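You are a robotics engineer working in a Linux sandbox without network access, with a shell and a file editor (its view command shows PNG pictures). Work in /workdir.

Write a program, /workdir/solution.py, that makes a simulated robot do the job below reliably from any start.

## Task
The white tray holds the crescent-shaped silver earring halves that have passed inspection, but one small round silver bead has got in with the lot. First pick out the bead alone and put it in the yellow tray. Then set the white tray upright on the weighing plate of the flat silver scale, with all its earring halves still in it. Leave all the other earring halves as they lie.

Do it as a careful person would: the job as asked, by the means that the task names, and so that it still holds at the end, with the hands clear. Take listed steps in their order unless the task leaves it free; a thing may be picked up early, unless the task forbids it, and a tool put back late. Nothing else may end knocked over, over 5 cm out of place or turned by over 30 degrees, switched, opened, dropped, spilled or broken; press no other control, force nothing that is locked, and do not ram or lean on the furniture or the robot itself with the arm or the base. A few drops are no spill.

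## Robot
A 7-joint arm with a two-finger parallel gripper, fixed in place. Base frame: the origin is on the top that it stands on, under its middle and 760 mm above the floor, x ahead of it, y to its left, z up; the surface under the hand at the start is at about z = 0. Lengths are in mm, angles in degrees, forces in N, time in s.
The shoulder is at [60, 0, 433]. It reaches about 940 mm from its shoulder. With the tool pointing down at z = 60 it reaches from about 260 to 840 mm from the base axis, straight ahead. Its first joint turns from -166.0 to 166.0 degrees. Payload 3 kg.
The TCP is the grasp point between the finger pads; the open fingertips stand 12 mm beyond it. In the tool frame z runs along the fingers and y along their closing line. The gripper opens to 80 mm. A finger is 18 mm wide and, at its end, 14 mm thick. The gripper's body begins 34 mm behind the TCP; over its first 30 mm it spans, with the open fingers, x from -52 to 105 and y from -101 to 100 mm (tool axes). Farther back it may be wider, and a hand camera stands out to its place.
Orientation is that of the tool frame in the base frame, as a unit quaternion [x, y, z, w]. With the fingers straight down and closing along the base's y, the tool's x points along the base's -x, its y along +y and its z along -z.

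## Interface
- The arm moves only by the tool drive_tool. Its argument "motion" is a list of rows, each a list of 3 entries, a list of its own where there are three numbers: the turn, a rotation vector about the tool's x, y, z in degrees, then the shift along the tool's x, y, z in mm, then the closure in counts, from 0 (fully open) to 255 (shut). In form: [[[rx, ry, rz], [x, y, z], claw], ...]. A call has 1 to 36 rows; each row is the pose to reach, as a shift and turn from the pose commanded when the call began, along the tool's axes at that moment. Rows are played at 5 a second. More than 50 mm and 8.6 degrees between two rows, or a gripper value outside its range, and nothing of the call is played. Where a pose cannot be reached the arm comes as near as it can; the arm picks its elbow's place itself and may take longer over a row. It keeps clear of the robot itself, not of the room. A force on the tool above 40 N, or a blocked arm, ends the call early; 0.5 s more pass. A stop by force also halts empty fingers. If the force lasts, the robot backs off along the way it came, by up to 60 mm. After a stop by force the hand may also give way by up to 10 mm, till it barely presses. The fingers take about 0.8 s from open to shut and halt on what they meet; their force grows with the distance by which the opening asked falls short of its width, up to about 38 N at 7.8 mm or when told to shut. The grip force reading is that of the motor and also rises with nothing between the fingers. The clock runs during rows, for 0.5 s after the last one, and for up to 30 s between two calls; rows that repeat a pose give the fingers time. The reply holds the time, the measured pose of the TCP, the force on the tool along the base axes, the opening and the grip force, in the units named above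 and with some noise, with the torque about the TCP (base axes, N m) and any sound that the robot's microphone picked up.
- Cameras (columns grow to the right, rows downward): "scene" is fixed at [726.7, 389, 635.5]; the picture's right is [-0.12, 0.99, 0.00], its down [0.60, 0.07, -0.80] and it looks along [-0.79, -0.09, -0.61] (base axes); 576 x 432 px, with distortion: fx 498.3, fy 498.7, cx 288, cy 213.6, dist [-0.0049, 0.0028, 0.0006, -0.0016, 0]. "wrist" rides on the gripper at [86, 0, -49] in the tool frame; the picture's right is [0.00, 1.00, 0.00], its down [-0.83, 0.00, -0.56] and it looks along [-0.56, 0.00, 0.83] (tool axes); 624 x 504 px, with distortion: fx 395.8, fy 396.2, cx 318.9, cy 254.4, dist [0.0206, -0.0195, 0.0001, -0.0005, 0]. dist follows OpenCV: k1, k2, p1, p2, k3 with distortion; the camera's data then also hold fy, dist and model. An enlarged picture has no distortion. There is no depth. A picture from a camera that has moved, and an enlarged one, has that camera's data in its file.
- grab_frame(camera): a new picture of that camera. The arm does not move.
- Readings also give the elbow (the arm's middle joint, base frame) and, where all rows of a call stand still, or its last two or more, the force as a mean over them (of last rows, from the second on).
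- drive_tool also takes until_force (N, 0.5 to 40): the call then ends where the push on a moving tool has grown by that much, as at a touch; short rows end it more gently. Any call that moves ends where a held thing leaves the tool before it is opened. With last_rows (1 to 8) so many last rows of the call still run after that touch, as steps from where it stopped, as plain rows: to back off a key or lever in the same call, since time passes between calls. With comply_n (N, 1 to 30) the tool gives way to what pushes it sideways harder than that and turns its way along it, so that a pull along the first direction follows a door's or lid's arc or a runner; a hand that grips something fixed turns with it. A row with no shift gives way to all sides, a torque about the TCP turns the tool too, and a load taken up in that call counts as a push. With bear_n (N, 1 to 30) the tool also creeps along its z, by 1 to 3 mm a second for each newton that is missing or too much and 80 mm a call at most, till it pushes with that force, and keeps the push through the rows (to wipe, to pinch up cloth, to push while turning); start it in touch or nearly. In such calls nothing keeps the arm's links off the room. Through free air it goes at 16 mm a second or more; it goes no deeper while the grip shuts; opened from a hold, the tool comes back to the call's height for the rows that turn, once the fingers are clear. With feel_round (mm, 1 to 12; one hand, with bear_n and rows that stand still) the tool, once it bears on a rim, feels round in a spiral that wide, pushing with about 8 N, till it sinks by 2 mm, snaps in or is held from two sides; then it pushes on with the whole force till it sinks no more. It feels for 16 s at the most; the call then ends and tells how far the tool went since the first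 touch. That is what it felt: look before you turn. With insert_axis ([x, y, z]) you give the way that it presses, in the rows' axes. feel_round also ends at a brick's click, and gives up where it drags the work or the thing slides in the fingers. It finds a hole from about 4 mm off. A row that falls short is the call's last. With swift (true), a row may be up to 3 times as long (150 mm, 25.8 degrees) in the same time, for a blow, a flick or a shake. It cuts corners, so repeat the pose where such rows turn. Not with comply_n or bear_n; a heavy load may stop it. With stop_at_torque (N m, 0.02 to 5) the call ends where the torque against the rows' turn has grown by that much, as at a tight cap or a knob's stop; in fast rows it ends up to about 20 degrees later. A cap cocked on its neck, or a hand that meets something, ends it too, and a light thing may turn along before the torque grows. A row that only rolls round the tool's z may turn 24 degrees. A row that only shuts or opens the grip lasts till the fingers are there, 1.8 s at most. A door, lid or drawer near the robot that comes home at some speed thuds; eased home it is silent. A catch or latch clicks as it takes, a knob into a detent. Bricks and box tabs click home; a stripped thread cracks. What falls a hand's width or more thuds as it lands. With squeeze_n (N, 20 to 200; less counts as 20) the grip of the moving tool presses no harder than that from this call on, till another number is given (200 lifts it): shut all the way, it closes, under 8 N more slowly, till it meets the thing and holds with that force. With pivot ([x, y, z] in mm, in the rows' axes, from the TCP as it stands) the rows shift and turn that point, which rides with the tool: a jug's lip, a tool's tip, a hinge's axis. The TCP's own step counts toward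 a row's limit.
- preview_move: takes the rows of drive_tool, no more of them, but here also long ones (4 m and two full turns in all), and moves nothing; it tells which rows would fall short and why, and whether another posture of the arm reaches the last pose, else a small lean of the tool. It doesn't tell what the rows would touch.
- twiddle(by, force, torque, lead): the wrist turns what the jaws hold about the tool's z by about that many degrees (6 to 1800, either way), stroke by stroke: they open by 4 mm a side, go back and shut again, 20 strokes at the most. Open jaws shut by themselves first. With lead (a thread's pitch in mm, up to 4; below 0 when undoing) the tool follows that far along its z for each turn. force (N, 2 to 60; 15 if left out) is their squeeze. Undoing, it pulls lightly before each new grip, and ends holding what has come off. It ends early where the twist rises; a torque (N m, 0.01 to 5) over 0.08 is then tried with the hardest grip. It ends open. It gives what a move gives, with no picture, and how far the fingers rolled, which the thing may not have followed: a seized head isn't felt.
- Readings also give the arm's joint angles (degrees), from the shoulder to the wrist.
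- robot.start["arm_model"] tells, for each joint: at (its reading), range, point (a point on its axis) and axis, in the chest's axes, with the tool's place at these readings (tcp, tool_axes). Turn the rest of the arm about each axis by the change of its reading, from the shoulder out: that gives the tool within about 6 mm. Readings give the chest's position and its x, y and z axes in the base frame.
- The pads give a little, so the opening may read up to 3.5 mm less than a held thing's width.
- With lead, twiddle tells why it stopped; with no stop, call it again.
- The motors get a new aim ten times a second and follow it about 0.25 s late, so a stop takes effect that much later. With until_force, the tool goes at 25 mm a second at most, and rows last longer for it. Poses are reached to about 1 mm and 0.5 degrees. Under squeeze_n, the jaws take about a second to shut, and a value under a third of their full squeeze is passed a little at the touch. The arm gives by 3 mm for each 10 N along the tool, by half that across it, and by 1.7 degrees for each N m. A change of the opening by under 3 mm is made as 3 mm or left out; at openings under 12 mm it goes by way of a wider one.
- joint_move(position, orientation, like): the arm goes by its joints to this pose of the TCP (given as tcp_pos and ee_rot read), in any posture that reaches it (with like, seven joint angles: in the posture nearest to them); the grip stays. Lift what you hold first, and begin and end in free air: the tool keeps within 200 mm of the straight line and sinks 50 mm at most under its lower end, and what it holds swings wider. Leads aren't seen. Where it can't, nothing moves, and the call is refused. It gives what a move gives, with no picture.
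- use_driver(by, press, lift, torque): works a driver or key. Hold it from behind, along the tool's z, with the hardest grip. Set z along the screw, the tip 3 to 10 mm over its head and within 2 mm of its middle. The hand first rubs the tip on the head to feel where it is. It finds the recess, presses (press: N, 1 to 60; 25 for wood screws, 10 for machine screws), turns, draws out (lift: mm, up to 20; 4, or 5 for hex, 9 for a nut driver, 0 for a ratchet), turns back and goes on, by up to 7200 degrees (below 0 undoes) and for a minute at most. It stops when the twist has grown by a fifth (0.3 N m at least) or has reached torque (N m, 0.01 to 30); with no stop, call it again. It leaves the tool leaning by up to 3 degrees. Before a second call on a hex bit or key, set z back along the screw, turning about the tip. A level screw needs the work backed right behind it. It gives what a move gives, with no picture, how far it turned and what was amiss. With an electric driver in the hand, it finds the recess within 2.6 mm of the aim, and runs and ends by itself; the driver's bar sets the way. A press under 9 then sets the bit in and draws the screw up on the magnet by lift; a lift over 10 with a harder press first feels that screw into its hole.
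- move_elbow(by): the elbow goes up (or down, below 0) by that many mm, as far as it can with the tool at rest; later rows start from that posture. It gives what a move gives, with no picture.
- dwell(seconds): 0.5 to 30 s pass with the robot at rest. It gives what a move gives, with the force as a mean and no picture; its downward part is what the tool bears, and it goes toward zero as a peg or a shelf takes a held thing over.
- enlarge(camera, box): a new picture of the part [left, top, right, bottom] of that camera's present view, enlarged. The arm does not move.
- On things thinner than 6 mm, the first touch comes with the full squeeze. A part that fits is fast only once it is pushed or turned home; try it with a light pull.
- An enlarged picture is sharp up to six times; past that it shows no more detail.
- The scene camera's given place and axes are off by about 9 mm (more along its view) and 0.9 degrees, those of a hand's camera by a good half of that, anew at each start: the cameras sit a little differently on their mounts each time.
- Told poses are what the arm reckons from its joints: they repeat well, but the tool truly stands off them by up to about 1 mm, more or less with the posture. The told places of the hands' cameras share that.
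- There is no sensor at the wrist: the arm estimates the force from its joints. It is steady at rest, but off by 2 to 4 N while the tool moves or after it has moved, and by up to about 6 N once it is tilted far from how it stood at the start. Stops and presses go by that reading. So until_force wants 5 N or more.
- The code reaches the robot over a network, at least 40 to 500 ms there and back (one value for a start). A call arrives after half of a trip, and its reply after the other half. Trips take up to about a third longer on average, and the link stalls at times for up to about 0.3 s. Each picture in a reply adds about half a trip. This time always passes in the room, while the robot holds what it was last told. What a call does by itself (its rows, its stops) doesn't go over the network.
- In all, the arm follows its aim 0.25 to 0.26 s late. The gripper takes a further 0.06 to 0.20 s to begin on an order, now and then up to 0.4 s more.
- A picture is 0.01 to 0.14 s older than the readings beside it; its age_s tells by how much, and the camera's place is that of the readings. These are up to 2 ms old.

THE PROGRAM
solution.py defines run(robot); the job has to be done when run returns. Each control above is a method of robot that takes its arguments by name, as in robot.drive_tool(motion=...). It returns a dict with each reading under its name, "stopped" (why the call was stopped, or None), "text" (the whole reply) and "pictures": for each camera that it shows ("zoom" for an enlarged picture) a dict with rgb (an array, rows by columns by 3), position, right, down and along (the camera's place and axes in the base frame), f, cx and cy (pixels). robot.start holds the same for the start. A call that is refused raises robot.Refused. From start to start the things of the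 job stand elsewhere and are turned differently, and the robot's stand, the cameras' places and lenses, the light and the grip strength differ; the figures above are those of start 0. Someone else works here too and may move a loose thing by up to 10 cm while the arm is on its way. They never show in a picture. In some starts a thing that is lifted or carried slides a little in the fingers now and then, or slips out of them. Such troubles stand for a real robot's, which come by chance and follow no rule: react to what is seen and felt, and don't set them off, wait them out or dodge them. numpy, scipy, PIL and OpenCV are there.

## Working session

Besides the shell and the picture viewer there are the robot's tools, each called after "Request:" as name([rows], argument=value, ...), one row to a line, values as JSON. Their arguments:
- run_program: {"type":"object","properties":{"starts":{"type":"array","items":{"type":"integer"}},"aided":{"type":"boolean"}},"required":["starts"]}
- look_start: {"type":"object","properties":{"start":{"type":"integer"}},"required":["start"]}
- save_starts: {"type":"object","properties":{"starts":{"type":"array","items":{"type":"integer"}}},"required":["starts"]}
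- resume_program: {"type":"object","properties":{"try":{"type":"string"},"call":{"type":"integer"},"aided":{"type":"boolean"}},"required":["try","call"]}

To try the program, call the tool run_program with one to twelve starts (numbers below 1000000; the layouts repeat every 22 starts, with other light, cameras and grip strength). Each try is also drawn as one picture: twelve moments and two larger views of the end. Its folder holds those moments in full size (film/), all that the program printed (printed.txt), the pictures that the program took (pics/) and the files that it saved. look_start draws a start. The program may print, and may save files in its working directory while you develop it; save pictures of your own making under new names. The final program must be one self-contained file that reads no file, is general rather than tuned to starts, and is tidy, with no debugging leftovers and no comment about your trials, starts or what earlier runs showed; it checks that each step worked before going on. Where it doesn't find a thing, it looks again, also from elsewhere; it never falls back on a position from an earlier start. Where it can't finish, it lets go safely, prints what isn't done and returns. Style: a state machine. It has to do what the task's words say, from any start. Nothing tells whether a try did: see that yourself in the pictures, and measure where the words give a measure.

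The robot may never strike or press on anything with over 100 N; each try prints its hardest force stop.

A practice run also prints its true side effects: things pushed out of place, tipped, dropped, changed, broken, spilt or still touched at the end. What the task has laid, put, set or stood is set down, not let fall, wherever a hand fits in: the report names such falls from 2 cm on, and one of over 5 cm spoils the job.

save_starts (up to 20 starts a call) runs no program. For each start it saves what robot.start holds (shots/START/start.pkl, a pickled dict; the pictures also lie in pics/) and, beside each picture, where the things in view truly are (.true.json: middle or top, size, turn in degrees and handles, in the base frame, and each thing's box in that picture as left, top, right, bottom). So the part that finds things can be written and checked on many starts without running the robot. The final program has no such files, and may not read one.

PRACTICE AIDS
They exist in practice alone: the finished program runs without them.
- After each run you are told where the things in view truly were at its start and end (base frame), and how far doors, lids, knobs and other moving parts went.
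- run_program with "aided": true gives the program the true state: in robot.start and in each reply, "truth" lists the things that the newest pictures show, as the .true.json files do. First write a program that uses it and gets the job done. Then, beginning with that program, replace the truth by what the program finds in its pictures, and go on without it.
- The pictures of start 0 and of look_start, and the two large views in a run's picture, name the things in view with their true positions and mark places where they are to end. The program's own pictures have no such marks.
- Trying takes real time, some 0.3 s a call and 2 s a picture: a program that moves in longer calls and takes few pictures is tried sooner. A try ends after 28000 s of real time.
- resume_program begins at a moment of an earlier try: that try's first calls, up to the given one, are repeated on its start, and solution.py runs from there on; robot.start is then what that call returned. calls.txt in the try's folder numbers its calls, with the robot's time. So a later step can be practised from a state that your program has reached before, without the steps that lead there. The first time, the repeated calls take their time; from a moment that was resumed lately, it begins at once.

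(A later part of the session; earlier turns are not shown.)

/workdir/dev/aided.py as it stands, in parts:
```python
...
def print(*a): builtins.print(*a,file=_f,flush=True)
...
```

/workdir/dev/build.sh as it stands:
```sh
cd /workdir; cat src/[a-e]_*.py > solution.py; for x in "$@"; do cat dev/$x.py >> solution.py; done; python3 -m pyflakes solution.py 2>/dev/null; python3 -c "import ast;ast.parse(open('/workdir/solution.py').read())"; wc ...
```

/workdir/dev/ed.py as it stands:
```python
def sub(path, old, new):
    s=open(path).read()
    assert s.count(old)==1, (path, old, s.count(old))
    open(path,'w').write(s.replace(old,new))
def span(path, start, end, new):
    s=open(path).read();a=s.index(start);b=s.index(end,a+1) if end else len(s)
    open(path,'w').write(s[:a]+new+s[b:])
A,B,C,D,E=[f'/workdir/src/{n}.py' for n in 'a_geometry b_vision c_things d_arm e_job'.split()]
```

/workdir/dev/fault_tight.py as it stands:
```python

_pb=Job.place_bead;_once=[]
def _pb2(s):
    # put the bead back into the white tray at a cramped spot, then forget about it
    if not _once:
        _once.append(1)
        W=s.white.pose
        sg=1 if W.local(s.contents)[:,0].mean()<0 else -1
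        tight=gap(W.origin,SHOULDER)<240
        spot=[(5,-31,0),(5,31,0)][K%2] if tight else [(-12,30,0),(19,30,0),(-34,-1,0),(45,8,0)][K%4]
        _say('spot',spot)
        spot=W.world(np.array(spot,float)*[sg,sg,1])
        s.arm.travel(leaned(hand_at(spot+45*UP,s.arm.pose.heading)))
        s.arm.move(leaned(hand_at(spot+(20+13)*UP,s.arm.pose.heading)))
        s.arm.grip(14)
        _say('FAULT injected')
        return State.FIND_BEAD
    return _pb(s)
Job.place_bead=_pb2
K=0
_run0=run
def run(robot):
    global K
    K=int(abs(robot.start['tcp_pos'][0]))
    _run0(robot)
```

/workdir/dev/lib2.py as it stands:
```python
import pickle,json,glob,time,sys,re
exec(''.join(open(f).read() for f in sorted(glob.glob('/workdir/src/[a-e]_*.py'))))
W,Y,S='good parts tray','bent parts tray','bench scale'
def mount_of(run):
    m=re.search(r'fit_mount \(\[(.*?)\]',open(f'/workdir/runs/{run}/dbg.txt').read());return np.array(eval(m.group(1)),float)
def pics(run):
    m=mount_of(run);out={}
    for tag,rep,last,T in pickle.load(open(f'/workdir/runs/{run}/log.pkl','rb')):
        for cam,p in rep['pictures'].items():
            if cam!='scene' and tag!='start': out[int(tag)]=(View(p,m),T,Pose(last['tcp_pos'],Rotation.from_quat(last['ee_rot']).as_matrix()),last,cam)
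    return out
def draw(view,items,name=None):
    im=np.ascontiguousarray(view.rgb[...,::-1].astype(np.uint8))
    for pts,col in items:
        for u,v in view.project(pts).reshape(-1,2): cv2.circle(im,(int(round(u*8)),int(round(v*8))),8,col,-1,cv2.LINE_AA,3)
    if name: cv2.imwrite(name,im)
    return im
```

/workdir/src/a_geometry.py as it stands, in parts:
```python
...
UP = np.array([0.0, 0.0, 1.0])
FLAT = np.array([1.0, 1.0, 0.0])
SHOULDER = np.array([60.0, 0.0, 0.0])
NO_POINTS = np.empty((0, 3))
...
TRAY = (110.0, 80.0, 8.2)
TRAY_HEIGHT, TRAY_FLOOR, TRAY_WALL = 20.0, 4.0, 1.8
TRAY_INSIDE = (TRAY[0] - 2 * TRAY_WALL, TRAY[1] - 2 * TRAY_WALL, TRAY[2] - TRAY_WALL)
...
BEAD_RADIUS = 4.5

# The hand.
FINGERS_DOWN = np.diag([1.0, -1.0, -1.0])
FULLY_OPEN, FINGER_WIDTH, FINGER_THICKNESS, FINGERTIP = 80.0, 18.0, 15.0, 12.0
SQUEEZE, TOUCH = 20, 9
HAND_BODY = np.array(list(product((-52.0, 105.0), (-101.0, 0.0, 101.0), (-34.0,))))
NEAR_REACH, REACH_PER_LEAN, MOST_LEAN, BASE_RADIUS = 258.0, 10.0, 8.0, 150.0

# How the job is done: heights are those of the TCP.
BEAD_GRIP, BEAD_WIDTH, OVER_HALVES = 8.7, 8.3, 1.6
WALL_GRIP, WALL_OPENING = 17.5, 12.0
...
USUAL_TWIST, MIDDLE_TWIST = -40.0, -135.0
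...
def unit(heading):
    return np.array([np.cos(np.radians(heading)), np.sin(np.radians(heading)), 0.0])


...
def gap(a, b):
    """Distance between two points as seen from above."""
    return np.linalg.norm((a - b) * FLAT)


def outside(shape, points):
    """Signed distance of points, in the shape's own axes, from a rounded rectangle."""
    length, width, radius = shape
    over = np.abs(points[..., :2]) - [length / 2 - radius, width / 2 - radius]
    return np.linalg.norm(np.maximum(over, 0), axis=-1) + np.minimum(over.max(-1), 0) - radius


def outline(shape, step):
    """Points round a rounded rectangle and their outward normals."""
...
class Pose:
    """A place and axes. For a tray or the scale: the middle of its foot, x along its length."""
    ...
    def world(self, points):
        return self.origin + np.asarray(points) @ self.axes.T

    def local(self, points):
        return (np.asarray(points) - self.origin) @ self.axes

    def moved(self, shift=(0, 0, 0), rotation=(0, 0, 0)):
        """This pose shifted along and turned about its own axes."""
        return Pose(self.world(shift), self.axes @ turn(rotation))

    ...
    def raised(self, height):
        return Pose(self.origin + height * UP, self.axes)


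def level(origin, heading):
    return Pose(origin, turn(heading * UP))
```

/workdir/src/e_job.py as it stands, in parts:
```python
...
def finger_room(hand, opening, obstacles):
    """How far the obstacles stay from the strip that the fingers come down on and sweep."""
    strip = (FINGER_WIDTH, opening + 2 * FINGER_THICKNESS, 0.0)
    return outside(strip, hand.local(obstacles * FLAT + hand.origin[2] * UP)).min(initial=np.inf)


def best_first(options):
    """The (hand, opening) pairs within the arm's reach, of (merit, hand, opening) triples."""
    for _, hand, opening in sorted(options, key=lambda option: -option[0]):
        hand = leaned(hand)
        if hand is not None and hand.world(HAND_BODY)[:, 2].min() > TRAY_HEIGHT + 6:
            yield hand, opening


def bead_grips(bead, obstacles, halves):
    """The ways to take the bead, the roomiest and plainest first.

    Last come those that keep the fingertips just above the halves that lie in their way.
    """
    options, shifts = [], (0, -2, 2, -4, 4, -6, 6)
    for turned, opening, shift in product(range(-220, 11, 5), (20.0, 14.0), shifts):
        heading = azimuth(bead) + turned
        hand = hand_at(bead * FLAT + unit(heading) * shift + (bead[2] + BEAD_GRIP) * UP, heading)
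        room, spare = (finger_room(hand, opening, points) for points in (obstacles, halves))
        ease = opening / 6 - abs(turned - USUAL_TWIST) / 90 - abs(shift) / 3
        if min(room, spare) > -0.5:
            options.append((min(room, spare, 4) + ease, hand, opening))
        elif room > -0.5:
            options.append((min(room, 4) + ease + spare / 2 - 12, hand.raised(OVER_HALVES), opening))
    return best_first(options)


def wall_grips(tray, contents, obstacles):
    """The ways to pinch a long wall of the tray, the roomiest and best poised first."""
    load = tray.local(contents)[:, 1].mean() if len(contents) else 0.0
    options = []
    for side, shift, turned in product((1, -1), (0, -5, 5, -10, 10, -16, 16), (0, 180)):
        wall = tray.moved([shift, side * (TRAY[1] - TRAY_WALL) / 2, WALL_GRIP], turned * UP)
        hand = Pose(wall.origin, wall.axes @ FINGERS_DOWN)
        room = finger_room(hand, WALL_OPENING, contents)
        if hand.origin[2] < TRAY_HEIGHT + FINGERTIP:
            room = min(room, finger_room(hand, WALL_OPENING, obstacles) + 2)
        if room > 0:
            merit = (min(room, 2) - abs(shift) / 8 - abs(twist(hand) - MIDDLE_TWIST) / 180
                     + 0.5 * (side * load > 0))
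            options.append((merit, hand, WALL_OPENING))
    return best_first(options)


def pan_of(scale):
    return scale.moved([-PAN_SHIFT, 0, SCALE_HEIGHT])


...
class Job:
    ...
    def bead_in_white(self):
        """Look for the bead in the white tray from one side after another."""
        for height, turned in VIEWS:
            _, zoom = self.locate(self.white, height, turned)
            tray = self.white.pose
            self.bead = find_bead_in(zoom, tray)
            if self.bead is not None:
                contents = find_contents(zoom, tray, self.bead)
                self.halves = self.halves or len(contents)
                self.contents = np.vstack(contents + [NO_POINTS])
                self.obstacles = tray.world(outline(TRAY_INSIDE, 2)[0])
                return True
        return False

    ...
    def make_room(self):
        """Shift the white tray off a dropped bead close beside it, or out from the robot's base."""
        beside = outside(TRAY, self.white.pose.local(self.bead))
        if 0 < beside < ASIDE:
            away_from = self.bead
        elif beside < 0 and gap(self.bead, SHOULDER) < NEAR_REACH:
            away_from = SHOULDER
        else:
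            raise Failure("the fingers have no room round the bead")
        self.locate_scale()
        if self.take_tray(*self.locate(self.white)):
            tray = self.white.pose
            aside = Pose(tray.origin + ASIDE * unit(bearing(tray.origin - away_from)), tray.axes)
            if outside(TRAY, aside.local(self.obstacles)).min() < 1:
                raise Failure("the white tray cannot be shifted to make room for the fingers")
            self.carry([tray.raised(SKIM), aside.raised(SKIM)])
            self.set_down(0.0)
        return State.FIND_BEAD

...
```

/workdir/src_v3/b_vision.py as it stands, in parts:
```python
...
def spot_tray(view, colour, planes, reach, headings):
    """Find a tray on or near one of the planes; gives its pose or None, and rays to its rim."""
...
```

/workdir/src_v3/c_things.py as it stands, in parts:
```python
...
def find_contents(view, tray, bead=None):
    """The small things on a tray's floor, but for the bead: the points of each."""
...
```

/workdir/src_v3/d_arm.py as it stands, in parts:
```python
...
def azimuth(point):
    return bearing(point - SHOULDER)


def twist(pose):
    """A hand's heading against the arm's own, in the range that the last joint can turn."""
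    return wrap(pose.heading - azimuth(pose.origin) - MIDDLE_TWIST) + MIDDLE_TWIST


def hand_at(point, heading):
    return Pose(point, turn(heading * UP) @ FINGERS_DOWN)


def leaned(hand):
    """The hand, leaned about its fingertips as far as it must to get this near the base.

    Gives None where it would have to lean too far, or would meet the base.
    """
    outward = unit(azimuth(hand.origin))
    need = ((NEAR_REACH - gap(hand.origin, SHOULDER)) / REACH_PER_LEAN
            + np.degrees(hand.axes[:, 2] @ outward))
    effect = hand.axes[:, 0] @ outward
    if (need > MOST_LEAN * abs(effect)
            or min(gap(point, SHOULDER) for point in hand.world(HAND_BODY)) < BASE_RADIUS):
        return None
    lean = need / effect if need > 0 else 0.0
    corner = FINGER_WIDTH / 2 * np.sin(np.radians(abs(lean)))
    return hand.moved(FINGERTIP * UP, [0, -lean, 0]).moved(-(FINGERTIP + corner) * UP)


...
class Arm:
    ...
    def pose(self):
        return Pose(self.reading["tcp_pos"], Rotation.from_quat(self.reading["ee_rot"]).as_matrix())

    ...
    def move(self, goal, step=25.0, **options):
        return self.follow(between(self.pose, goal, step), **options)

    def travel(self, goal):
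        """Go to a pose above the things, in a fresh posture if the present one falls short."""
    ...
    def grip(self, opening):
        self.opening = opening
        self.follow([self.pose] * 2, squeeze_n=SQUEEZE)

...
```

```bash
cd /workdir; python3 - <<'EOF'
exec(open('/workdir/dev/ed.py').read())
sub(A,"# The hand.\n","# The robot: its hand, its reach, and the raised plate that it stands on.\n")
span(A,"HAND_BODY = ","\n# How the job",'''HAND_BODY = np.array([(x, side * y, -34.0) for side in (-1, 1) for x, y in
                      ((-52, 20), (-32, 60), (-32, 101), (32, 101), (32, 60), (70, 20), (105, 20))])
NEAR_REACH, REACH_PER_LEAN, MOST_LEAN = 258.0, 10.0, 8.0
PLATE, PLATE_MIDDLE = (340.0, 348.0, 0.0), np.array([-23.0, 43.0, 0.0])
''')
sub(D,"Gives None where it would have to lean too far, or would meet the base.","Gives None where it would have to lean too far.")
sub(D,'''    if (need > MOST_LEAN * abs(effect)
            or min(gap(point, SHOULDER) for point in hand.world(HAND_BODY)) < BASE_RADIUS):
''','''    if need > MOST_LEAN * abs(effect):
''')
span(E,"def best_first(","def wall_grips(",'''def best_first(options):
    """Of (merit, hand, opening) triples, the (hand, opening) pairs that the arm can take up
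    with the gripper's body clear of the trays and of the robot's plate."""
    for _, hand, opening in sorted(options, key=lambda option: -option[0]):
        hand = leaned(hand)
        if hand is None:
            continue
        body = hand.world(HAND_BODY)
        if body[:, 2].min() > TRAY_HEIGHT + 6 and outside(PLATE, body - PLATE_MIDDLE).min() > 4:
            yield hand, opening


def bead_grips(bead, obstacles, halves):
    """The ways to take the bead, the roomiest and plainest first.

    Last come those that keep the fingertips just above the halves that lie in their way.
    """
    options, shifts = [], (0, -2, 2, -4, 4, -6, 6)
    for turned, opening, shift in product(range(-220, 11, 5), (20.0, 17.0, 14.0), shifts):
        heading = azimuth(bead) + turned
        hand = hand_at(bead * FLAT + unit(heading) * shift + (bead[2] + BEAD_GRIP) * UP, heading)
        room = min(finger_room(hand, opening, obstacles), opening / 2 - BEAD_RADIUS, 4)
        spare = finger_room(hand, opening, halves)
        ease = opening / 30 - abs(turned - USUAL_TWIST) / 90 - abs(shift) / 3
        if min(room, spare) > 0:
            options.append((min(room, spare + 1) + ease, hand, opening))
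        elif room > 0:
            options.append((room + ease + spare / 4 - 5, hand.raised(OVER_HALVES), opening))
    return best_first(options)


''')
sub(E,"self.obstacles = tray.world(outline(TRAY_INSIDE, 2)[0])","self.obstacles = tray.world(outline(TRAY_INSIDE, 1)[0])")
EOF
cat > dev/tring.py <<'EOF'
exec(open('/workdir/dev/lib2.py').read())
from multiprocessing import Pool
cv2.setNumThreads(1)
def one(arg):
    run,out=arg
    txt=open(f'/workdir/runs/{run}/dbg.txt').read()
    m=re.search(r'pic (\d+) *\n.*spot_tray.*\n.*settled P\(([-\d.]+),([-\d.]+),([-\d.]+) h([-\d.]+).*\n.*find_bead \[(.*?)\]',txt)
    P=pics(run);v=P[int(m.group(1))][0]
    tray=level([float(m.group(2)),float(m.group(3)),0],float(m.group(5)));bead=np.array(eval(m.group(6)))
    contents=find_contents(v,tray,bead);C=np.vstack(contents)
    d=out*unit(azimuth(tray.origin));C=C+d;bead=bead+d;tray=Pose(tray.origin+d,tray.axes)
    obs=tray.world(outline(TRAY_INSIDE,1)[0]);fine=tray.world(outline(TRAY_INSIDE,.3)[0])
    t=time.time();h,o=next(bead_grips(bead,obs,C));print(run,out,'nominal twist',round(twist(h)),o,round(h.tilt,1),'plate',outside(PLATE,h.world(HAND_BODY)-PLATE_MIDDLE).min().round(),round(time.time()-t,2))
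    for h,o in list(wall_grips(tray,C,NO_POINTS))[:2]: print('    wall',h.origin.round(),round(h.heading),round(h.tilt,1),'plate',outside(PLATE,h.world(HAND_BODY)-PLATE_MIDDLE).min().round())
    rows=[]
    for y in range(32,-33,-4):
        r=''
        for x in range(-48,49,4):
            b=tray.world([x,y,8.5])
            if outside(TRAY_INSIDE,np.array([x,y,0.]))>-4.5: r+=' '
            elif np.linalg.norm((C-b)[:,:2],axis=1).min()<5.5: r+='h'
            else:
                g=next(bead_grips(b,obs,C),None)
                if g is None: r+='#';continue
                room=finger_room(g[0],g[1],fine)
                r+='!' if room<0 else str(int(room)) if room<2 else '^' if finger_room(g[0],g[1],C)<-0.6 else '.'
        rows.append(r)
    return rows
runs=[('043_start213',0),('043_start214',0),('043_start243',0),('043_start246',0),('043_start246',20)]
with Pool(2) as p: out=p.map(one,runs)
for rs in zip(*out): print(' | '.join(rs))
EOF
time python3 dev/tring.py; for r in 213 214 243 246; do grep -B1 "grip_tray State" runs/043_start$r/dbg.txt | head -1 | cut -c1-70; done
```

```text
043_start214 0 nominal twist -40 20.0 0.0 plate 105.0 0.12
    wall [274. 238.  18.] -132 0.0 plate 43.0
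    wall [333. 186.  18.] -132 0.0 plate 90.0
043_start246 0 nominal twist -40 20.0 3.5 plate 22.0 0.13
    wall [ 151. -227.   18.] 138 1.5 plate 11.0
    wall [ 204. -170.   18.] -42 3.7 plate 21.0
043_start213 0 nominal twist -40 20.0 0.0 plate 69.0 0.12
    wall [239. 203.  17.] -132 0.0 plate 7.0
    wall [297. 151.  17.] -132 0.0 plate 54.0
043_start243 0 nominal twist -40 20.0 0.0 plate 11.0 0.11
    wall [ 26. 312.  18.] 93 0.0 plate 42.0
    wall [104. 317.  18.] 93 0.0 plate 47.0
043_start246 20 nominal twist -40 20.0 0.9 plate 37.0 0.12
    wall [ 161. -244.   17.] 138 0.0 plate 28.0
    wall [ 214. -187.   18.] -42 1.7 plate 39.0
###hhhhh^1^^..^^^^hhh#### | ###hhhhh^^^^..^^^^hhh#### | ###hhhhh#######^^^hhh#### | #####.....00############# | #####1.........000#######
###hhhhh^^^^..^^^^hhhhhh# | ###hhhhh^^^^..^^^^hhhhhh# | ###hhh#########^^^hhhhhh# | #####......1100!!!####### | #####..........00^^0#####
###hhhhh1......1^^hhhhhh# | ###hhhhh0......1^^hhhhhh# | ###hhh########0^^^hhhhhh# | ####0........100!00!##### | ####0..........000^0#####
#hhhhhh^1.........hhhhh## | #hhh1hh^1.........hhhhh## | #hhh#######01^01..hhhhh## | ###!1..........00!1!hhh## | ###!1..........10!^^hhh##
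hhhhh^.............hhhh!# | hhhhh^.............hhhh0# | hhhhh0111...11.....hhhh0# | #00............10!0hhhh## | #00.............1!1hhhh0#
hhhhh^...............^^11 | hhhhh^...............^^11 | hhhhh^...............^^^1 | 1.................1hhhhhh | 1.................1hhhhhh
hhhhh^^..............!^^^ | hhhhh^^..............!^^^ | hhhhh^...............0^^1 | 1..................hhhhhh | 1..................hhhhhh
hhhhh^...............1^^1 | hhhh^^...............1^^1 | hh^h^................1^^1 | ...................^hhhh# | ...................^hhhh#
#^^^^.................^^1 | 1^^^^.................^^1 | #^^^^.................^^1 | 1^^................^^^### | ^^^................^^^^^#
0hhhh.................111 | 1hhhh.................111 | #^^hh..................11 | 0^^1..............^^hhhhh | 0^^1..............^^hhhhh
hhhhhh..................1 | hhhhhh..................1 | #^hhhh................... | 1^^^..............^^hhhhh | 1^^^..............^^hhhhh
hhhhhh..................1 | hhhhhh..................1 | 0^hhhh.................11 | 1^^^h..............^hhhhh | 0^^^h..............^hhhhh
#0hhhh101.............!0# | #0hhhh001.............!0# | #!hhhh000.11.........10!# | #0hhhh.............1hhhhh | #0hhhh.............^hhhhh
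##hhh^^011..........1#### | ##hhh^0011..........1!### | ##hhh######!1........!### | #hhhhhh.000......hhh#hhh# | #hhhhhh.........1hhh^hhh#
####0!0000..........0#### | ####00000...........0#### | ##############......0#### | #hhhhhh^^111#####hhhhh### | #hhhhhh^^^^....1.hhhhh###
#####!0000..........##### | #####!0000..........##### | ##############......##### | #hhhhhh##########hhhhh### | #hhhhhh^^^^.#####hhhhh###
#####00111..........##### | #####00000..........##### | ##############......##### | ####hhh##########hhhhh### | ####hhh^^^^.#####hhhhh###
 54.1  pic 21
 64.1  pic 21
 63.1  pic 21
 55.1  pic 21
real	1m59.794s
user	3m17.145s
sys	0m0.446s
```

```bash
cd /workdir; python3 - <<'EOF'
exec(open('/workdir/dev/ed.py').read())
span(E,"def best_first(","def pan_of(",'''def off_plate(points):
    """How far the nearest of the points stays from the robot's plate."""
    return outside(PLATE, points - PLATE_MIDDLE).min()


def best_first(options):
    """Of (merit, hand, opening) triples, the (hand, opening) pairs that keep the gripper's
    body clear of the trays and of the robot's plate."""
    for _, hand, opening in sorted(options, key=lambda option: -option[0]):
        body = hand.world(HAND_BODY)
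        if body[:, 2].min() > TRAY_HEIGHT + 6 and off_plate(body) > 4:
            yield hand, opening


def bead_grips(bead, obstacles, halves):
    """The ways to take the bead, the roomiest and plainest first.

    Where halves lie in the fingers' way, the fingertips stay just above them.
    """
    options = []
    for turned, shift in product(range(-220, 11, 5), (0, -2, 2, -4, 4, -6, 6)):
        heading = azimuth(bead) + turned
        upright = hand_at(bead + unit(heading) * shift + BEAD_GRIP * UP, heading)
        hand = leaned(upright)
        if hand is None:
            continue
        for opening in (20.0, 17.0, 14.0):
            room = min(finger_room(upright, opening, obstacles),
                       finger_room(hand, opening, obstacles), opening / 2 - BEAD_RADIUS, 4)
            spare = finger_room(upright, opening, halves)
            ease = opening / 30 - abs(turned - USUAL_TWIST) / 90 - abs(shift) / 3
            if room > 0 and spare > 0:
                options.append((min(room, spare + 2) + ease, hand, opening))
            elif room > 0:
                options.append((room + ease + spare / 8 - 2, hand.raised(OVER_HALVES), opening))
    return best_first(options)


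def wall_grips(tray, contents, obstacles):
    """The ways to pinch a long wall of the tray, the roomiest and best poised first."""
    load = tray.local(contents)[:, 1].mean() if len(contents) else 0.0
    options = []
    for side, shift, turned in product((1, -1), (0, -5, 5, -10, 10, -16, 16), (0, 180)):
        wall = tray.moved([shift, side * (TRAY[1] - TRAY_WALL) / 2, WALL_GRIP], turned * UP)
        upright = Pose(wall.origin, wall.axes @ FINGERS_DOWN)
        hand, room = leaned(upright), finger_room(upright, WALL_OPENING, contents)
        if wall.origin[2] < TRAY_HEIGHT + FINGERTIP:
            room = min(room, finger_room(upright, WALL_OPENING, obstacles) + 2)
        if hand is not None and room > 0:
            merit = (min(room, 2) - abs(shift) / 8 - abs(twist(upright) - MIDDLE_TWIST) / 180
                     + 0.5 * (side * load > 0))
            options.append((merit, hand, WALL_OPENING))
    return best_first(options)


''')
sub(E,"elif beside < 0 and gap(self.bead, SHOULDER) < NEAR_REACH:","elif beside < 0 and off_plate(self.bead) < abs(HAND_BODY).max() + 10:")
sub(E,"or out from the robot's base.","or away from the robot.")
EOF
sed -i "s/runs=\[('043_start213',0),('043_start214',0),('043_start243',0),/runs=[('043_start213',0),('043_start243',0),('043_start243',20),/" dev/tring.py
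time python3 dev/tring.py; for r in 213 214 243 246; do grep -B2 "grip_tray State" runs/043_start$r/dbg.txt | head -1 | cut -c1-70; done
```

```text
043_start243 0 nominal twist -40 20.0 0.0 plate 11.0 0.15
    wall [ 26. 312.  18.] 93 0.0 plate 42.0
    wall [104. 317.  18.] 93 0.0 plate 47.0
043_start243 20 nominal twist -40 20.0 0.0 plate 31.0 0.15
    wall [ 26. 332.  18.] -87 0.0 plate 9.0
    wall [105. 337.  18.] -87 0.0 plate 14.0
###hhhhh^1^^..^^^^hhh#### | ###hhhhh#######^^^hhh#### | ###hhhhh##^0..^^^^hhh#### | #####.....00############# | #####1.........000#######
###hhhhh^^^^..^^^^hhhhhh# | ###hhh#########^^^hhhhhh# | ###hhh####^...^^^^hhhhhh# | #####......1.00########## | #####..........00^^0#####
###hhhhh^^....^^^^hhhhhh# | ###hhh########0^^^hhhhhh# | ###hhh###0....^^^^hhhhhh# | ####0..........0^00###### | ####0..........^^^^0#####
#hhhhhh^^........^hhhhh## | #hhh#######01^^^.^hhhhh## | #hhh##011........^hhhhh## | ###!1..........0^^^1hhh## | ###!1..........^^^^1hhh##
hhhhh^^............hhhh!# | hhhhh0111..........hhhh0# | hhhhh^.............hhhh0# | #00............1^^^hhhh## | #00.............^^^hhhh0#
hhhhh^^..............^^11 | hhhhh^...............^^^1 | hhhhh^...............^^^1 | 1.................^hhhhhh | 1.................^hhhhhh
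hhhhh^^..............^^^^ | hhhhh^...............^^^1 | hhhhh^...............^^^1 | 1..................hhhhhh | 1..................hhhhhh
hhhhh^^..............^^^1 | hh^h^^...............^^^1 | hh^h^^...............^^^1 | ...^...............^hhhh# | ...^...............^hhhh#
#^^^^^^..............^^^1 | #^^^^................^^^1 | ^^^^^................^^^1 | 1^^^..............^^^^### | ^^^^..............^^^^^^#
0hhhh................^^11 | #^^hh^.................11 | 1^^hh^.................11 | 0^^^..............^^hhhhh | 1^^^..............^^hhhhh
hhhhhh..................1 | #^hhhh................... | 1^hhhh................... | 1^^^.............^^^hhhhh | 1^^^.............^^^hhhhh
hhhhhh..................1 | 0^hhhh.................11 | 1^hhhh..................1 | 1^^^h.............^^hhhhh | 0^^^h.............^^hhhhh
#0hhhh^^^.............!0# | #!hhhh000.11.........10!# | #0hhhh.!1............10!# | #0hhhh...^^.......^1hhhhh | #0hhhh............^^hhhhh
##hhh^^^^^..........1#### | ##hhh######!1........!### | ##hhh#!11^...........!### | #hhhhhh^^^^......hhh#hhh# | #hhhhhh^^^^.....^hhh^hhh#
####0^^^^^..........0#### | ##############......0#### | #########^..........0#### | #hhhhhh^^111#####hhhhh### | #hhhhhh^^^^....1.hhhhh###
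#####^0000..........##### | ##############......##### | #########...........##### | #hhhhhh##########hhhhh### | #hhhhhh^^^^.#####hhhhh###
#####00111..........##### | ##############......##### | #########...........##### | ####hhh##########hhhhh### | ####hhh^^^^.#####hhhhh###
 54.1 drive 3 [239.2, 202.8, 17.7] -132 [40, 44, 10, 162, 16, -26, -14
 64.1 drive 3 [275.1, 238.5, 17.9] -132 [39, 42, 14, 154, 30, -18, -28
 63.1 drive 3 [26.3, 312.6, 17.0] 93 [114, 46, -25, 151, -53, -23, -12
 55.1 drive 3 [203.7, -169.5, 17.6] -42 [-38, 46, -13, 166, -19, -29, 
real	2m26.369s
user	4m7.674s
sys	0m0.346s
```

```bash
cd /workdir; python3 - <<'EOF'
exec(open('/workdir/dev/ed.py').read())
F='/workdir/dev/fault_tight.py'
sub(F,"""        spot=[(5,-31,0),(5,31,0)][K%2] if tight else [(-12,30,0),(19,30,0),(-34,-1,0),(45,8,0)][K%4]
""","""        spot=[(-12,30,0),(-14,-28,0),(0,-31,0),(-8,31,0)][K%4]
""")
sub(F,"""        s.arm.travel(leaned(hand_at(spot+45*UP,s.arm.pose.heading)))
        s.arm.move(leaned(hand_at(spot+(20+13)*UP,s.arm.pose.heading)))
        s.arm.grip(14)
""","""        h=azimuth(spot)-15
        s.arm.travel(leaned(hand_at(spot+45*UP,h)))
        s.arm.move(leaned(hand_at(spot+(20+13)*UP,h)))
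        s.arm.grip(14)
""")
EOF
sh dev/build.sh wrap fault_tight; awk 'length>100{print FILENAME": "FNR}' src/*.py; grep -n "BASE_RADIUS\|LIFTED" src/*.py
```

```text
1258 solution.py
```

Request:
run_program(starts=[198,220,221,243,224,268,204])

```text
start 198: the program ran to its end; ended at 91 s after 69 calls; force stops 0; side effects: none; picture: runs/047_start198/film.png
truly, at the start (base frame, mm): silver bead middle [62.0, 318.0, 9.0], turned 90.0 degrees; bent parts tray middle [83.0, 460.0, 10.0], turned 94.0 degrees; good parts tray middle [65.0, 315.0, 10.0], turned 93.0 degrees; bench scale pan top [247.0, 384.0, 18.0], turned 92.0 degrees; bent drawer middle [200.0, 742.0, 178.0], slid to 0.0 (shut 0.0, open 105.0); rose drawer middle [295.0, 742.0, 178.0], slid to 0.0 (shut 0.0, open 105.0); beads drawer middle [200.0, 742.0, 126.0], slid to 0.0 (shut 0.0, open 105.0); parts shovel middle [179.0, 579.0, 7.0], turned 22.0 degrees; samples drawer middle [105.0, 742.0, 126.0], slid to 0.0 (shut 0.0, open 105.0); rings drawer middle [295.0, 742.0, 126.0], slid to 0.0 (shut 0.0, open 105.0); bench scale middle [265.0, 385.0, 9.0], turned 92.0 degrees; steel weighing dish middle [325.0, 530.0, 15.0], turned 90.0 degrees; small parts chest middle [200.0, 746.0, 108.0], turned 0.0 degrees; bench scale tare button middle [349.0, 443.0, 19.0], slid to -0.0 (shut 0.0, open 2.0); black drawer middle [200.0, 742.0, 74.0], slid to 0.0 (shut 0.0, open 105.0); gold drawer middle [105.0, 742.0, 74.0], slid to 0.0 (shut 0.0, open 105.0)
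truly, at the end (base frame, mm): silver bead middle [35.0, 316.0, 9.0], turned 109.0 degrees; bent parts tray middle [83.0, 460.0, 10.0], turned 94.0 degrees; good parts tray middle [63.0, 335.0, 10.0], turned 94.0 degrees; bench scale pan top [247.0, 384.0, 18.0], turned 92.0 degrees; set-aside earring half middle [34.0, 307.0, 5.0], turned -119.0 degrees; set-aside earring half middle [37.0, 366.0, 5.0], turned -49.0 degrees; set-aside earring half middle [56.0, 295.0, 5.0], turned 160.0 degrees; set-aside earring half middle [79.0, 298.0, 5.0], turned 90.0 degrees; broken parts tray middle [-40.0, 315.0, 10.0], turned 86.0 degrees; magnifying glass middle [-55.0, 520.0, 9.0], turned 105.0 degrees; bench scale middle [265.0, 385.0, 9.0], turned 92.0 degrees; tweezers leaf middle [302.0, 269.0, 4.0], turned to -0.0 degrees (shut 0.0, open 6.0); steel tweezers middle [293.0, 264.0, 4.0], turned 168.0 degrees; parts shovel middle [179.0, 579.0, 7.0], turned 22.0 degrees; bench scale tare button middle [349.0, 443.0, 19.0], slid to -0.0 (shut 0.0, open 2.0); steel weighing dish middle [325.0, 530.0, 15.0], turned 90.0 degrees
truly, parts that move: bent drawer slides from 0 (shut) to 105 (open) mm: 0 at the start, 0 to 0 on the way, 0 at the end; rose drawer slides from 0 (shut) to 105 (open) mm: 0 at the start, 0 to 0 on the way, 0 at the end; beads drawer slides from 0 (shut) to 105 (open) mm: 0 at the start, 0 to 0 on the way, 0 at the end; samples drawer slides from 0 (shut) to 105 (open) mm: 0 at the start, 0 to 0 on the way, 0 at the end; rings drawer slides from 0 (shut) to 105 (open) mm: 0 at the start, 0 to 0 on the way, 0 at the end; bench scale tare button slides from 0 (shut) to 2 (open) mm: -0 at the start, -0 to -0 on the way, -0 at the end; black drawer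 slides from 0 (shut) to 105 (open) mm: 0 at the start, 0 to 0 on the way, 0 at the end; gold drawer slides from 0 (shut) to 105 (open) mm: 0 at the start, 0 to 0 on the way, 0 at the end
Stopped: the white tray cannot be shifted to make room for the fingers.
Not done: the bead is not in the yellow tray; the white tray is not on the scale.

start 220: the program ran to its end; ended at 130 s after 96 calls; force stops 0; side effects: none; picture: runs/047_start220/film.png
truly, at the start (base frame, mm): silver bead middle [62.0, 318.0, 9.0], turned 90.0 degrees; bent parts tray middle [83.0, 460.0, 10.0], turned 94.0 degrees; good parts tray middle [65.0, 315.0, 10.0], turned 93.0 degrees; bench scale pan top [247.0, 384.0, 18.0], turned 92.0 degrees; bench scale tare button middle [349.0, 443.0, 19.0], slid to -0.0 (shut 0.0, open 2.0); bench scale middle [265.0, 385.0, 9.0], turned 92.0 degrees; tweezers leaf middle [302.0, 269.0, 4.0], turned to -0.0 degrees (shut 0.0, open 6.0); steel tweezers middle [293.0, 264.0, 4.0], turned 168.0 degrees; steel weighing dish middle [325.0, 530.0, 15.0], turned 90.0 degrees; rejected broken earring half middle [315.0, 150.0, 1.0], turned -70.0 degrees; rejected broken earring half middle [308.0, 142.0, 1.0], turned -140.0 degrees; rejected broken earring half middle [313.0, 135.0, 1.0], turned 90.0 degrees; rejected broken earring half middle [318.0, 132.0, 2.0], turned 137.0 degrees; parts shovel middle [179.0, 579.0, 7.0], turned 22.0 degrees; small parts chest middle [200.0, 746.0, 108.0], turned 0.0 degrees; recast drawer middle [105.0, 742.0, 178.0], slid to 0.0 (shut 0.0, open 105.0)
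truly, at the end (base frame, mm): silver bead middle [87.0, 304.0, 8.0], turned -127.0 degrees; bent parts tray middle [83.0, 460.0, 10.0], turned 94.0 degrees; good parts tray middle [65.0, 335.0, 10.0], turned 93.0 degrees; bench scale pan top [247.0, 384.0, 18.0], turned 92.0 degrees; set-aside earring half middle [36.0, 307.0, 5.0], turned -120.0 degrees; set-aside earring half middle [38.0, 367.0, 5.0], turned -50.0 degrees; set-aside earring half middle [57.0, 295.0, 5.0], turned 160.0 degrees; set-aside earring half middle [79.0, 298.0, 5.0], turned 90.0 degrees; broken parts tray middle [-40.0, 315.0, 10.0], turned 86.0 degrees; magnifying glass middle [-55.0, 520.0, 9.0], turned 105.0 degrees; bench scale middle [265.0, 385.0, 9.0], turned 92.0 degrees; tweezers leaf middle [302.0, 269.0, 4.0], turned to -0.0 degrees (shut 0.0, open 6.0); steel tweezers middle [293.0, 264.0, 4.0], turned 168.0 degrees; parts shovel middle [179.0, 579.0, 7.0], turned 22.0 degrees; bench scale tare button middle [349.0, 443.0, 19.0], slid to -0.0 (shut 0.0, open 2.0); steel weighing dish middle [325.0, 530.0, 15.0], turned 90.0 degrees
truly, parts that move: bench scale tare button slides from 0 (shut) to 2 (open) mm: -0 at the start, -0 to -0 on the way, -0 at the end; tweezers leaf turns from 0 (shut) to 6 (open) degrees: -0 at the start, -0 to -0 on the way, -0 at the end; recast drawer slides from 0 (shut) to 105 (open) mm: 0 at the start, 0 to 0 on the way, 0 at the end; samples drawer slides from 0 (shut) to 105 (open) mm: 0 at the start, 0 to 0 on the way, 0 at the end; gold drawer slides from 0 (shut) to 105 (open) mm: 0 at the start, 0 to 0 on the way, 0 at the end; seconds drawer slides from 0 (shut) to 105 (open) mm: 0 at the start, 0 to 0 on the way, 0 at the end; black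 drawer slides from 0 (shut) to 105 (open) mm: 0 at the start, 0 to 0 on the way, 0 at the end; copper drawer slides from 0 (shut) to 105 (open) mm: 0 at the start, 0 to 0 on the way, 0 at the end
Stopped: the white tray cannot be shifted to make room for the fingers.
Not done: the bead is not in the yellow tray; the white tray is not on the scale.

start 221: the program ran to its end; ended at 117 s after 89 calls; force stops 0; side effects: none; picture: runs/047_start221/film.png
truly, at the start (base frame, mm): silver bead middle [62.0, 318.0, 9.0], turned 90.0 degrees; bent parts tray middle [68.0, 484.0, 10.0], turned -85.0 degrees; good parts tray middle [65.0, 315.0, 10.0], turned 93.0 degrees; bench scale pan top [247.0, 384.0, 18.0], turned 92.0 degrees; magnifying glass middle [-55.0, 520.0, 9.0], turned 105.0 degrees; broken parts tray middle [-40.0, 315.0, 10.0], turned 86.0 degrees; set-aside earring half middle [38.0, 346.0, 5.0], turned -50.0 degrees; lid middle [-45.0, 730.0, 51.0], turned 94.0 degrees; recast drawer middle [105.0, 742.0, 178.0], slid to 0.0 (shut 0.0, open 105.0); set-aside earring half middle [57.0, 275.0, 5.0], turned 160.0 degrees; packing box middle [-45.0, 730.0, 26.0], turned 94.0 degrees; set-aside earring half middle [80.0, 278.0, 5.0], turned 90.0 degrees; samples drawer middle [105.0, 742.0, 126.0], slid to 0.0 (shut 0.0, open 105.0); gold drawer middle [105.0, 742.0, 74.0], slid to 0.0 (shut 0.0, open 105.0); parts shovel middle [179.0, 579.0, 7.0], turned 22.0 degrees; bent drawer middle [200.0, 742.0, 178.0], slid to 0.0 (shut 0.0, open 105.0)
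truly, at the end (base frame, mm): silver bead middle [71.0, 485.0, 9.0], turned 114.0 degrees; bent parts tray middle [68.0, 484.0, 10.0], turned -85.0 degrees; good parts tray middle [247.0, 386.0, 28.0], turned 92.0 degrees; bench scale pan top [247.0, 384.0, 18.0], turned 92.0 degrees; bench scale tare button middle [349.0, 443.0, 19.0], slid to -0.0 (shut 0.0, open 2.0); steel weighing dish middle [325.0, 530.0, 15.0], turned 90.0 degrees; set-aside earring half middle [222.0, 418.0, 23.0], turned -51.0 degrees; bench scale middle [265.0, 385.0, 9.0], turned 92.0 degrees; set-aside earring half middle [262.0, 348.0, 23.0], turned 89.0 degrees; bent drawer middle [200.0, 742.0, 178.0], slid to 0.0 (shut 0.0, open 105.0); set-aside earring half middle [239.0, 345.0, 23.0], turned 159.0 degrees; set-aside earring half middle [218.0, 358.0, 23.0], turned -121.0 degrees; seconds drawer middle [295.0, 742.0, 74.0], slid to 0.0 (shut 0.0, open 105.0); beads drawer middle [200.0, 742.0, 126.0], slid to 0.0 (shut 0.0, open 105.0); parts shovel middle [179.0, 579.0, 7.0], turned 22.0 degrees; small parts chest middle [200.0, 746.0, 108.0], turned 0.0 degrees
truly, parts that move: recast drawer slides from 0 (shut) to 105 (open) mm: 0 at the start, 0 to 0 on the way, 0 at the end; samples drawer slides from 0 (shut) to 105 (open) mm: 0 at the start, 0 to 0 on the way, 0 at the end; gold drawer slides from 0 (shut) to 105 (open) mm: 0 at the start, 0 to 0 on the way, 0 at the end; bent drawer slides from 0 (shut) to 105 (open) mm: 0 at the start, 0 to 0 on the way, 0 at the end; beads drawer slides from 0 (shut) to 105 (open) mm: 0 at the start, 0 to 0 on the way, 0 at the end; tweezers leaf turns from 0 (shut) to 6 (open) degrees: -0 at the start, -0 to -0 on the way, -0 at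 the end; bench scale tare button slides from 0 (shut) to 2 (open) mm: -0 at the start, -0 to -0 on the way, -0 at the end; plated drawer slides from 0 (shut) to 105 (open) mm: 0 at the start, 0 to 0 on the way, 0 at the end
Done.

start 243: the program ran to its end; ended at 131 s after 85 calls; force stops 0; side effects: none; picture: runs/047_start243/film.png
truly, at the start (base frame, mm): silver bead middle [62.0, 318.0, 9.0], turned 90.0 degrees; bent parts tray middle [68.0, 484.0, 10.0], turned -85.0 degrees; good parts tray middle [65.0, 315.0, 10.0], turned 93.0 degrees; bench scale pan top [247.0, 384.0, 18.0], turned 92.0 degrees; broken parts tray middle [-40.0, 315.0, 10.0], turned 86.0 degrees; magnifying glass middle [-55.0, 520.0, 9.0], turned 105.0 degrees; set-aside earring half middle [38.0, 346.0, 5.0], turned -50.0 degrees; set-aside earring half middle [57.0, 275.0, 5.0], turned 160.0 degrees; set-aside earring half middle [80.0, 278.0, 5.0], turned 90.0 degrees; lid middle [-45.0, 730.0, 51.0], turned 94.0 degrees
truly, at the end (base frame, mm): silver bead middle [68.0, 484.0, 8.0], turned 161.0 degrees; bent parts tray middle [68.0, 484.0, 10.0], turned -85.0 degrees; good parts tray middle [247.0, 385.0, 28.0], turned 92.0 degrees; bench scale pan top [247.0, 384.0, 18.0], turned 92.0 degrees; bench scale tare button middle [349.0, 443.0, 19.0], slid to -0.0 (shut 0.0, open 2.0); steel weighing dish middle [325.0, 530.0, 15.0], turned 90.0 degrees; set-aside earring half middle [262.0, 348.0, 23.0], turned 89.0 degrees; bench scale middle [265.0, 385.0, 9.0], turned 92.0 degrees; set-aside earring half middle [221.0, 417.0, 23.0], turned -51.0 degrees; set-aside earring half middle [239.0, 345.0, 23.0], turned 159.0 degrees; set-aside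 earring half middle [218.0, 357.0, 23.0], turned -121.0 degrees; tweezers leaf middle [301.0, 269.0, 4.0], turned to -0.0 degrees (shut 0.0, open 6.0); steel tweezers middle [293.0, 264.0, 4.0], turned 168.0 degrees; parts shovel middle [179.0, 579.0, 7.0], turned 22.0 degrees; seconds drawer middle [295.0, 742.0, 74.0], slid to 0.0 (shut 0.0, open 105.0); beads drawer middle [200.0, 742.0, 126.0], slid to 0.0 (shut 0.0, open 105.0)
truly, parts that move: recast drawer slides from 0 (shut) to 105 (open) mm: 0 at the start, 0 to 0 on the way, 0 at the end; samples drawer slides from 0 (shut) to 105 (open) mm: 0 at the start, 0 to 0 on the way, 0 at the end; beads drawer slides from 0 (shut) to 105 (open) mm: 0 at the start, 0 to 0 on the way, 0 at the end; bench scale tare button slides from 0 (shut) to 2 (open) mm: -0 at the start, -0 to -0 on the way, -0 at the end; gold drawer slides from 0 (shut) to 105 (open) mm: 0 at the start, 0 to 0 on the way, 0 at the end; tweezers leaf turns from 0 (shut) to 6 (open) degrees: -0 at the start, -0 to -0 on the way, -0 at the end; seconds drawer slides from 0 (shut) to 105 (open) mm: 0 at the start, 0 to 0 on the way, 0 at the end; copper drawer slides from 0 (shut) to 105 (open) mm: 0 at the start, 0 to 0 on the way, 0 at the end
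Done.

start 224: the program ran to its end; ended at 127 s after 97 calls; force stops 0; side effects: none; picture: runs/047_start224/film.png
truly, at the start (base frame, mm): silver bead middle [181.0, -198.0, 9.0], turned -45.0 degrees; bent parts tray middle [273.0, -314.0, 10.0], turned 143.0 degrees; good parts tray middle [177.0, -198.0, 10.0], turned -42.0 degrees; bench scale pan top [97.0, -376.0, 18.0], turned -43.0 degrees; magnifying glass middle [407.0, -258.0, 9.0], turned -30.0 degrees; recast drawer middle [451.0, -528.0, 178.0], slid to 0.0 (shut 0.0, open 105.0); lid middle [548.0, -413.0, 51.0], turned -41.0 degrees; samples drawer middle [451.0, -528.0, 126.0], slid to 0.0 (shut 0.0, open 105.0); packing box middle [548.0, -413.0, 26.0], turned -41.0 degrees; gold drawer middle [451.0, -528.0, 74.0], slid to 0.0 (shut 0.0, open 105.0); gold-plated ring middle [433.0, -480.0, 13.0], turned 178.0 degrees; bent drawer middle [384.0, -595.0, 178.0], slid to 0.0 (shut 0.0, open 105.0); plated drawer middle [451.0, -528.0, 22.0], slid to 0.0 (shut 0.0, open 105.0); parts shovel middle [283.0, -466.0, 7.0], turned -113.0 degrees; beads drawer middle [384.0, -595.0, 126.0], slid to 0.0 (shut 0.0, open 105.0); broken parts tray middle [251.0, -124.0, 10.0], turned -49.0 degrees
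truly, at the end (base frame, mm): silver bead middle [269.0, -320.0, 9.0], turned 13.0 degrees; bent parts tray middle [273.0, -314.0, 10.0], turned 143.0 degrees; good parts tray middle [98.0, -378.0, 28.0], turned -43.0 degrees; bench scale pan top [97.0, -376.0, 18.0], turned -43.0 degrees; bench scale tare button middle [67.0, -489.0, 19.0], slid to -0.0 (shut 0.0, open 2.0); set-aside earring half middle [62.0, -361.0, 23.0], turned -46.0 degrees; bench scale middle [85.0, -389.0, 9.0], turned -43.0 degrees; steel weighing dish middle [145.0, -534.0, 15.0], turned -45.0 degrees; set-aside earring half middle [76.0, -342.0, 23.0], turned 24.0 degrees; set-aside earring half middle [139.0, -381.0, 23.0], turned 174.0 degrees; set-aside earring half middle [100.0, -337.0, 23.0], turned 101.0 degrees; tweezers leaf middle [-23.0, -333.0, 4.0], turned to -0.0 degrees (shut 0.0, open 6.0); steel tweezers middle [-20.0, -323.0, 4.0], turned 33.0 degrees; rejected broken earring half middle [-116.0, -258.0, 1.0], turned 155.0 degrees; parts shovel middle [283.0, -466.0, 7.0], turned -113.0 degrees; rejected broken earring half middle [-117.0, -248.0, 1.0], turned 85.0 degrees
truly, parts that move: recast drawer slides from 0 (shut) to 105 (open) mm: 0 at the start, 0 to 0 on the way, 0 at the end; samples drawer slides from 0 (shut) to 105 (open) mm: 0 at the start, 0 to 0 on the way, 0 at the end; gold drawer slides from 0 (shut) to 105 (open) mm: 0 at the start, 0 to 0 on the way, 0 at the end; bent drawer slides from 0 (shut) to 105 (open) mm: 0 at the start, 0 to 0 on the way, 0 at the end; plated drawer slides from 0 (shut) to 105 (open) mm: 0 at the start, 0 to 0 on the way, 0 at the end; beads drawer slides from 0 (shut) to 105 (open) mm: 0 at the start, 0 to 0 on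 the way, 0 at the end; bench scale tare button slides from 0 (shut) to 2 (open) mm: -0 at the start, -0 to -0 on the way, -0 at the end; tweezers leaf turns from 0 (shut) to 6 (open) degrees: -0 at the start, -0 to -0 on the way, -0 at the end
Done.

start 268: the program ran to its end; ended at 93 s after 73 calls; force stops 0; side effects: none; picture: runs/047_start268/film.png
truly, at the start (base frame, mm): silver bead middle [181.0, -198.0, 9.0], turned -45.0 degrees; bent parts tray middle [273.0, -314.0, 10.0], turned 143.0 degrees; good parts tray middle [177.0, -198.0, 10.0], turned -42.0 degrees; bench scale pan top [97.0, -376.0, 18.0], turned -43.0 degrees; bench scale tare button middle [67.0, -489.0, 19.0], slid to -0.0 (shut 0.0, open 2.0); steel weighing dish middle [145.0, -534.0, 15.0], turned -45.0 degrees; rose drawer middle [317.0, -663.0, 178.0], slid to 0.0 (shut 0.0, open 105.0); bench scale middle [85.0, -389.0, 9.0], turned -43.0 degrees; rings drawer middle [317.0, -663.0, 126.0], slid to 0.0 (shut 0.0, open 105.0); bent drawer middle [384.0, -595.0, 178.0], slid to 0.0 (shut 0.0, open 105.0); seconds drawer middle [317.0, -663.0, 74.0], slid to 0.0 (shut 0.0, open 105.0); tweezers leaf middle [-23.0, -333.0, 4.0], turned to -0.0 degrees (shut 0.0, open 6.0); steel tweezers middle [-20.0, -323.0, 4.0], turned 33.0 degrees; beads drawer middle [384.0, -595.0, 126.0], slid to 0.0 (shut 0.0, open 105.0); parts shovel middle [283.0, -466.0, 7.0], turned -113.0 degrees; small parts chest middle [386.0, -598.0, 108.0], turned -135.0 degrees
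truly, at the end (base frame, mm): silver bead middle [270.0, -320.0, 8.0], turned -37.0 degrees; bent parts tray middle [273.0, -314.0, 10.0], turned 143.0 degrees; good parts tray middle [98.0, -378.0, 28.0], turned -43.0 degrees; bench scale pan top [97.0, -376.0, 18.0], turned -43.0 degrees; bench scale tare button middle [67.0, -489.0, 19.0], slid to -0.0 (shut 0.0, open 2.0); set-aside earring half middle [61.0, -362.0, 23.0], turned -46.0 degrees; bench scale middle [85.0, -389.0, 9.0], turned -43.0 degrees; steel weighing dish middle [145.0, -534.0, 15.0], turned -45.0 degrees; set-aside earring half middle [75.0, -343.0, 23.0], turned 24.0 degrees; set-aside earring half middle [139.0, -382.0, 23.0], turned 174.0 degrees; set-aside earring half middle [99.0, -338.0, 23.0], turned 104.0 degrees; tweezers leaf middle [-23.0, -333.0, 4.0], turned to -0.0 degrees (shut 0.0, open 6.0); steel tweezers middle [-20.0, -323.0, 4.0], turned 33.0 degrees; rose drawer middle [317.0, -663.0, 178.0], slid to 0.0 (shut 0.0, open 105.0); rings drawer middle [317.0, -663.0, 126.0], slid to 0.0 (shut 0.0, open 105.0); rejected broken earring half middle [-116.0, -258.0, 1.0], turned 155.0 degrees
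truly, parts that move: bench scale tare button slides from 0 (shut) to 2 (open) mm: -0 at the start, -0 to -0 on the way, -0 at the end; rose drawer slides from 0 (shut) to 105 (open) mm: 0 at the start, 0 to 0 on the way, 0 at the end; rings drawer slides from 0 (shut) to 105 (open) mm: 0 at the start, 0 to 0 on the way, 0 at the end; bent drawer slides from 0 (shut) to 105 (open) mm: 0 at the start, 0 to 0 on the way, 0 at the end; seconds drawer slides from 0 (shut) to 105 (open) mm: 0 at the start, 0 to 0 on the way, 0 at the end; tweezers leaf turns from 0 (shut) to 6 (open) degrees: -0 at the start, -0 to -0 on the way, -0 at the end; beads drawer slides from 0 (shut) to 105 (open) mm: 0 at the start, 0 to 0 on the way, 0 at the end; recast drawer slides from 0 (shut) to 105 (open) mm: 0 at the start, 0 to 0 on the way, 0 at the end
Done.

start 204: the program ran to its end; ended at 113 s after 69 calls; force stops 0; side effects: none; picture: runs/047_start204/film.png
truly, at the start (base frame, mm): silver bead middle [304.0, 216.0, 9.0], turned 45.0 degrees; bent parts tray middle [389.0, 304.0, 10.0], turned 43.0 degrees; good parts tray middle [304.0, 212.0, 10.0], turned 48.0 degrees; bench scale pan top [482.0, 132.0, 18.0], turned 47.0 degrees; recast drawer middle [635.0, 486.0, 178.0], slid to 0.0 (shut 0.0, open 105.0); bent drawer middle [702.0, 419.0, 178.0], slid to 0.0 (shut 0.0, open 105.0); samples drawer middle [635.0, 486.0, 126.0], slid to 0.0 (shut 0.0, open 105.0); beads drawer middle [702.0, 419.0, 126.0], slid to 0.0 (shut 0.0, open 105.0); parts shovel middle [572.0, 318.0, 7.0], turned -23.0 degrees; rose drawer middle [769.0, 351.0, 178.0], slid to 0.0 (shut 0.0, open 105.0); small parts chest middle [704.0, 421.0, 108.0],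 turned -45.0 degrees; gold drawer middle [635.0, 486.0, 74.0], slid to 0.0 (shut 0.0, open 105.0); black drawer middle [702.0, 419.0, 74.0], slid to 0.0 (shut 0.0, open 105.0); set-aside earring half middle [308.0, 253.0, 5.0], turned -95.0 degrees; rings drawer middle [769.0, 351.0, 126.0], slid to 0.0 (shut 0.0, open 105.0); bench scale middle [495.0, 120.0, 9.0], turned 47.0 degrees
truly, at the end (base frame, mm): silver bead middle [393.0, 302.0, 8.0], turned -161.0 degrees; bent parts tray middle [389.0, 304.0, 10.0], turned 43.0 degrees; good parts tray middle [482.0, 134.0, 28.0], turned 47.0 degrees; bench scale pan top [482.0, 132.0, 18.0], turned 47.0 degrees; bench scale tare button middle [595.0, 102.0, 19.0], slid to -0.0 (shut 0.0, open 2.0); steel weighing dish middle [640.0, 180.0, 15.0], turned 45.0 degrees; set-aside earring half middle [466.0, 97.0, 23.0], turned 44.0 degrees; bench scale middle [495.0, 120.0, 9.0], turned 47.0 degrees; set-aside earring half middle [486.0, 174.0, 23.0], turned -96.0 degrees; set-aside earring half middle [448.0, 111.0, 23.0], turned 114.0 degrees; set-aside earring half middle [442.0, 135.0, 23.0], turned -166.0 degrees; tweezers leaf middle [439.0, 12.0, 4.0], turned to -0.0 degrees (shut 0.0, open 6.0); steel tweezers middle [430.0, 15.0, 4.0], turned 123.0 degrees; parts shovel middle [572.0, 318.0, 7.0], turned -23.0 degrees; seconds drawer middle [769.0, 351.0, 74.0], slid to 0.0 (shut 0.0, open 105.0); beads drawer middle [702.0, 419.0, 126.0], slid to 0.0 (shut 0.0, open 105.0)
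truly, parts that move: recast drawer slides from 0 (shut) to 105 (open) mm: 0 at the start, 0 to 0 on the way, 0 at the end; bent drawer slides from 0 (shut) to 105 (open) mm: 0 at the start, 0 to 0 on the way, 0 at the end; samples drawer slides from 0 (shut) to 105 (open) mm: 0 at the start, 0 to 0 on the way, 0 at the end; beads drawer slides from 0 (shut) to 105 (open) mm: 0 at the start, 0 to 0 on the way, 0 at the end; rose drawer slides from 0 (shut) to 105 (open) mm: 0 at the start, 0 to 0 on the way, 0 at the end; gold drawer slides from 0 (shut) to 105 (open) mm: 0 at the start, 0 to 0 on the way, 0 at the end; black drawer slides from 0 (shut) to 105 (open) mm: 0 at the start, 0 to 0 on the way, 0 at the end; rings drawer slides from 0 (shut) to 105 (open) mm: 0 at the start, 0 to 0 on the way, 0 at the end
Done.
```

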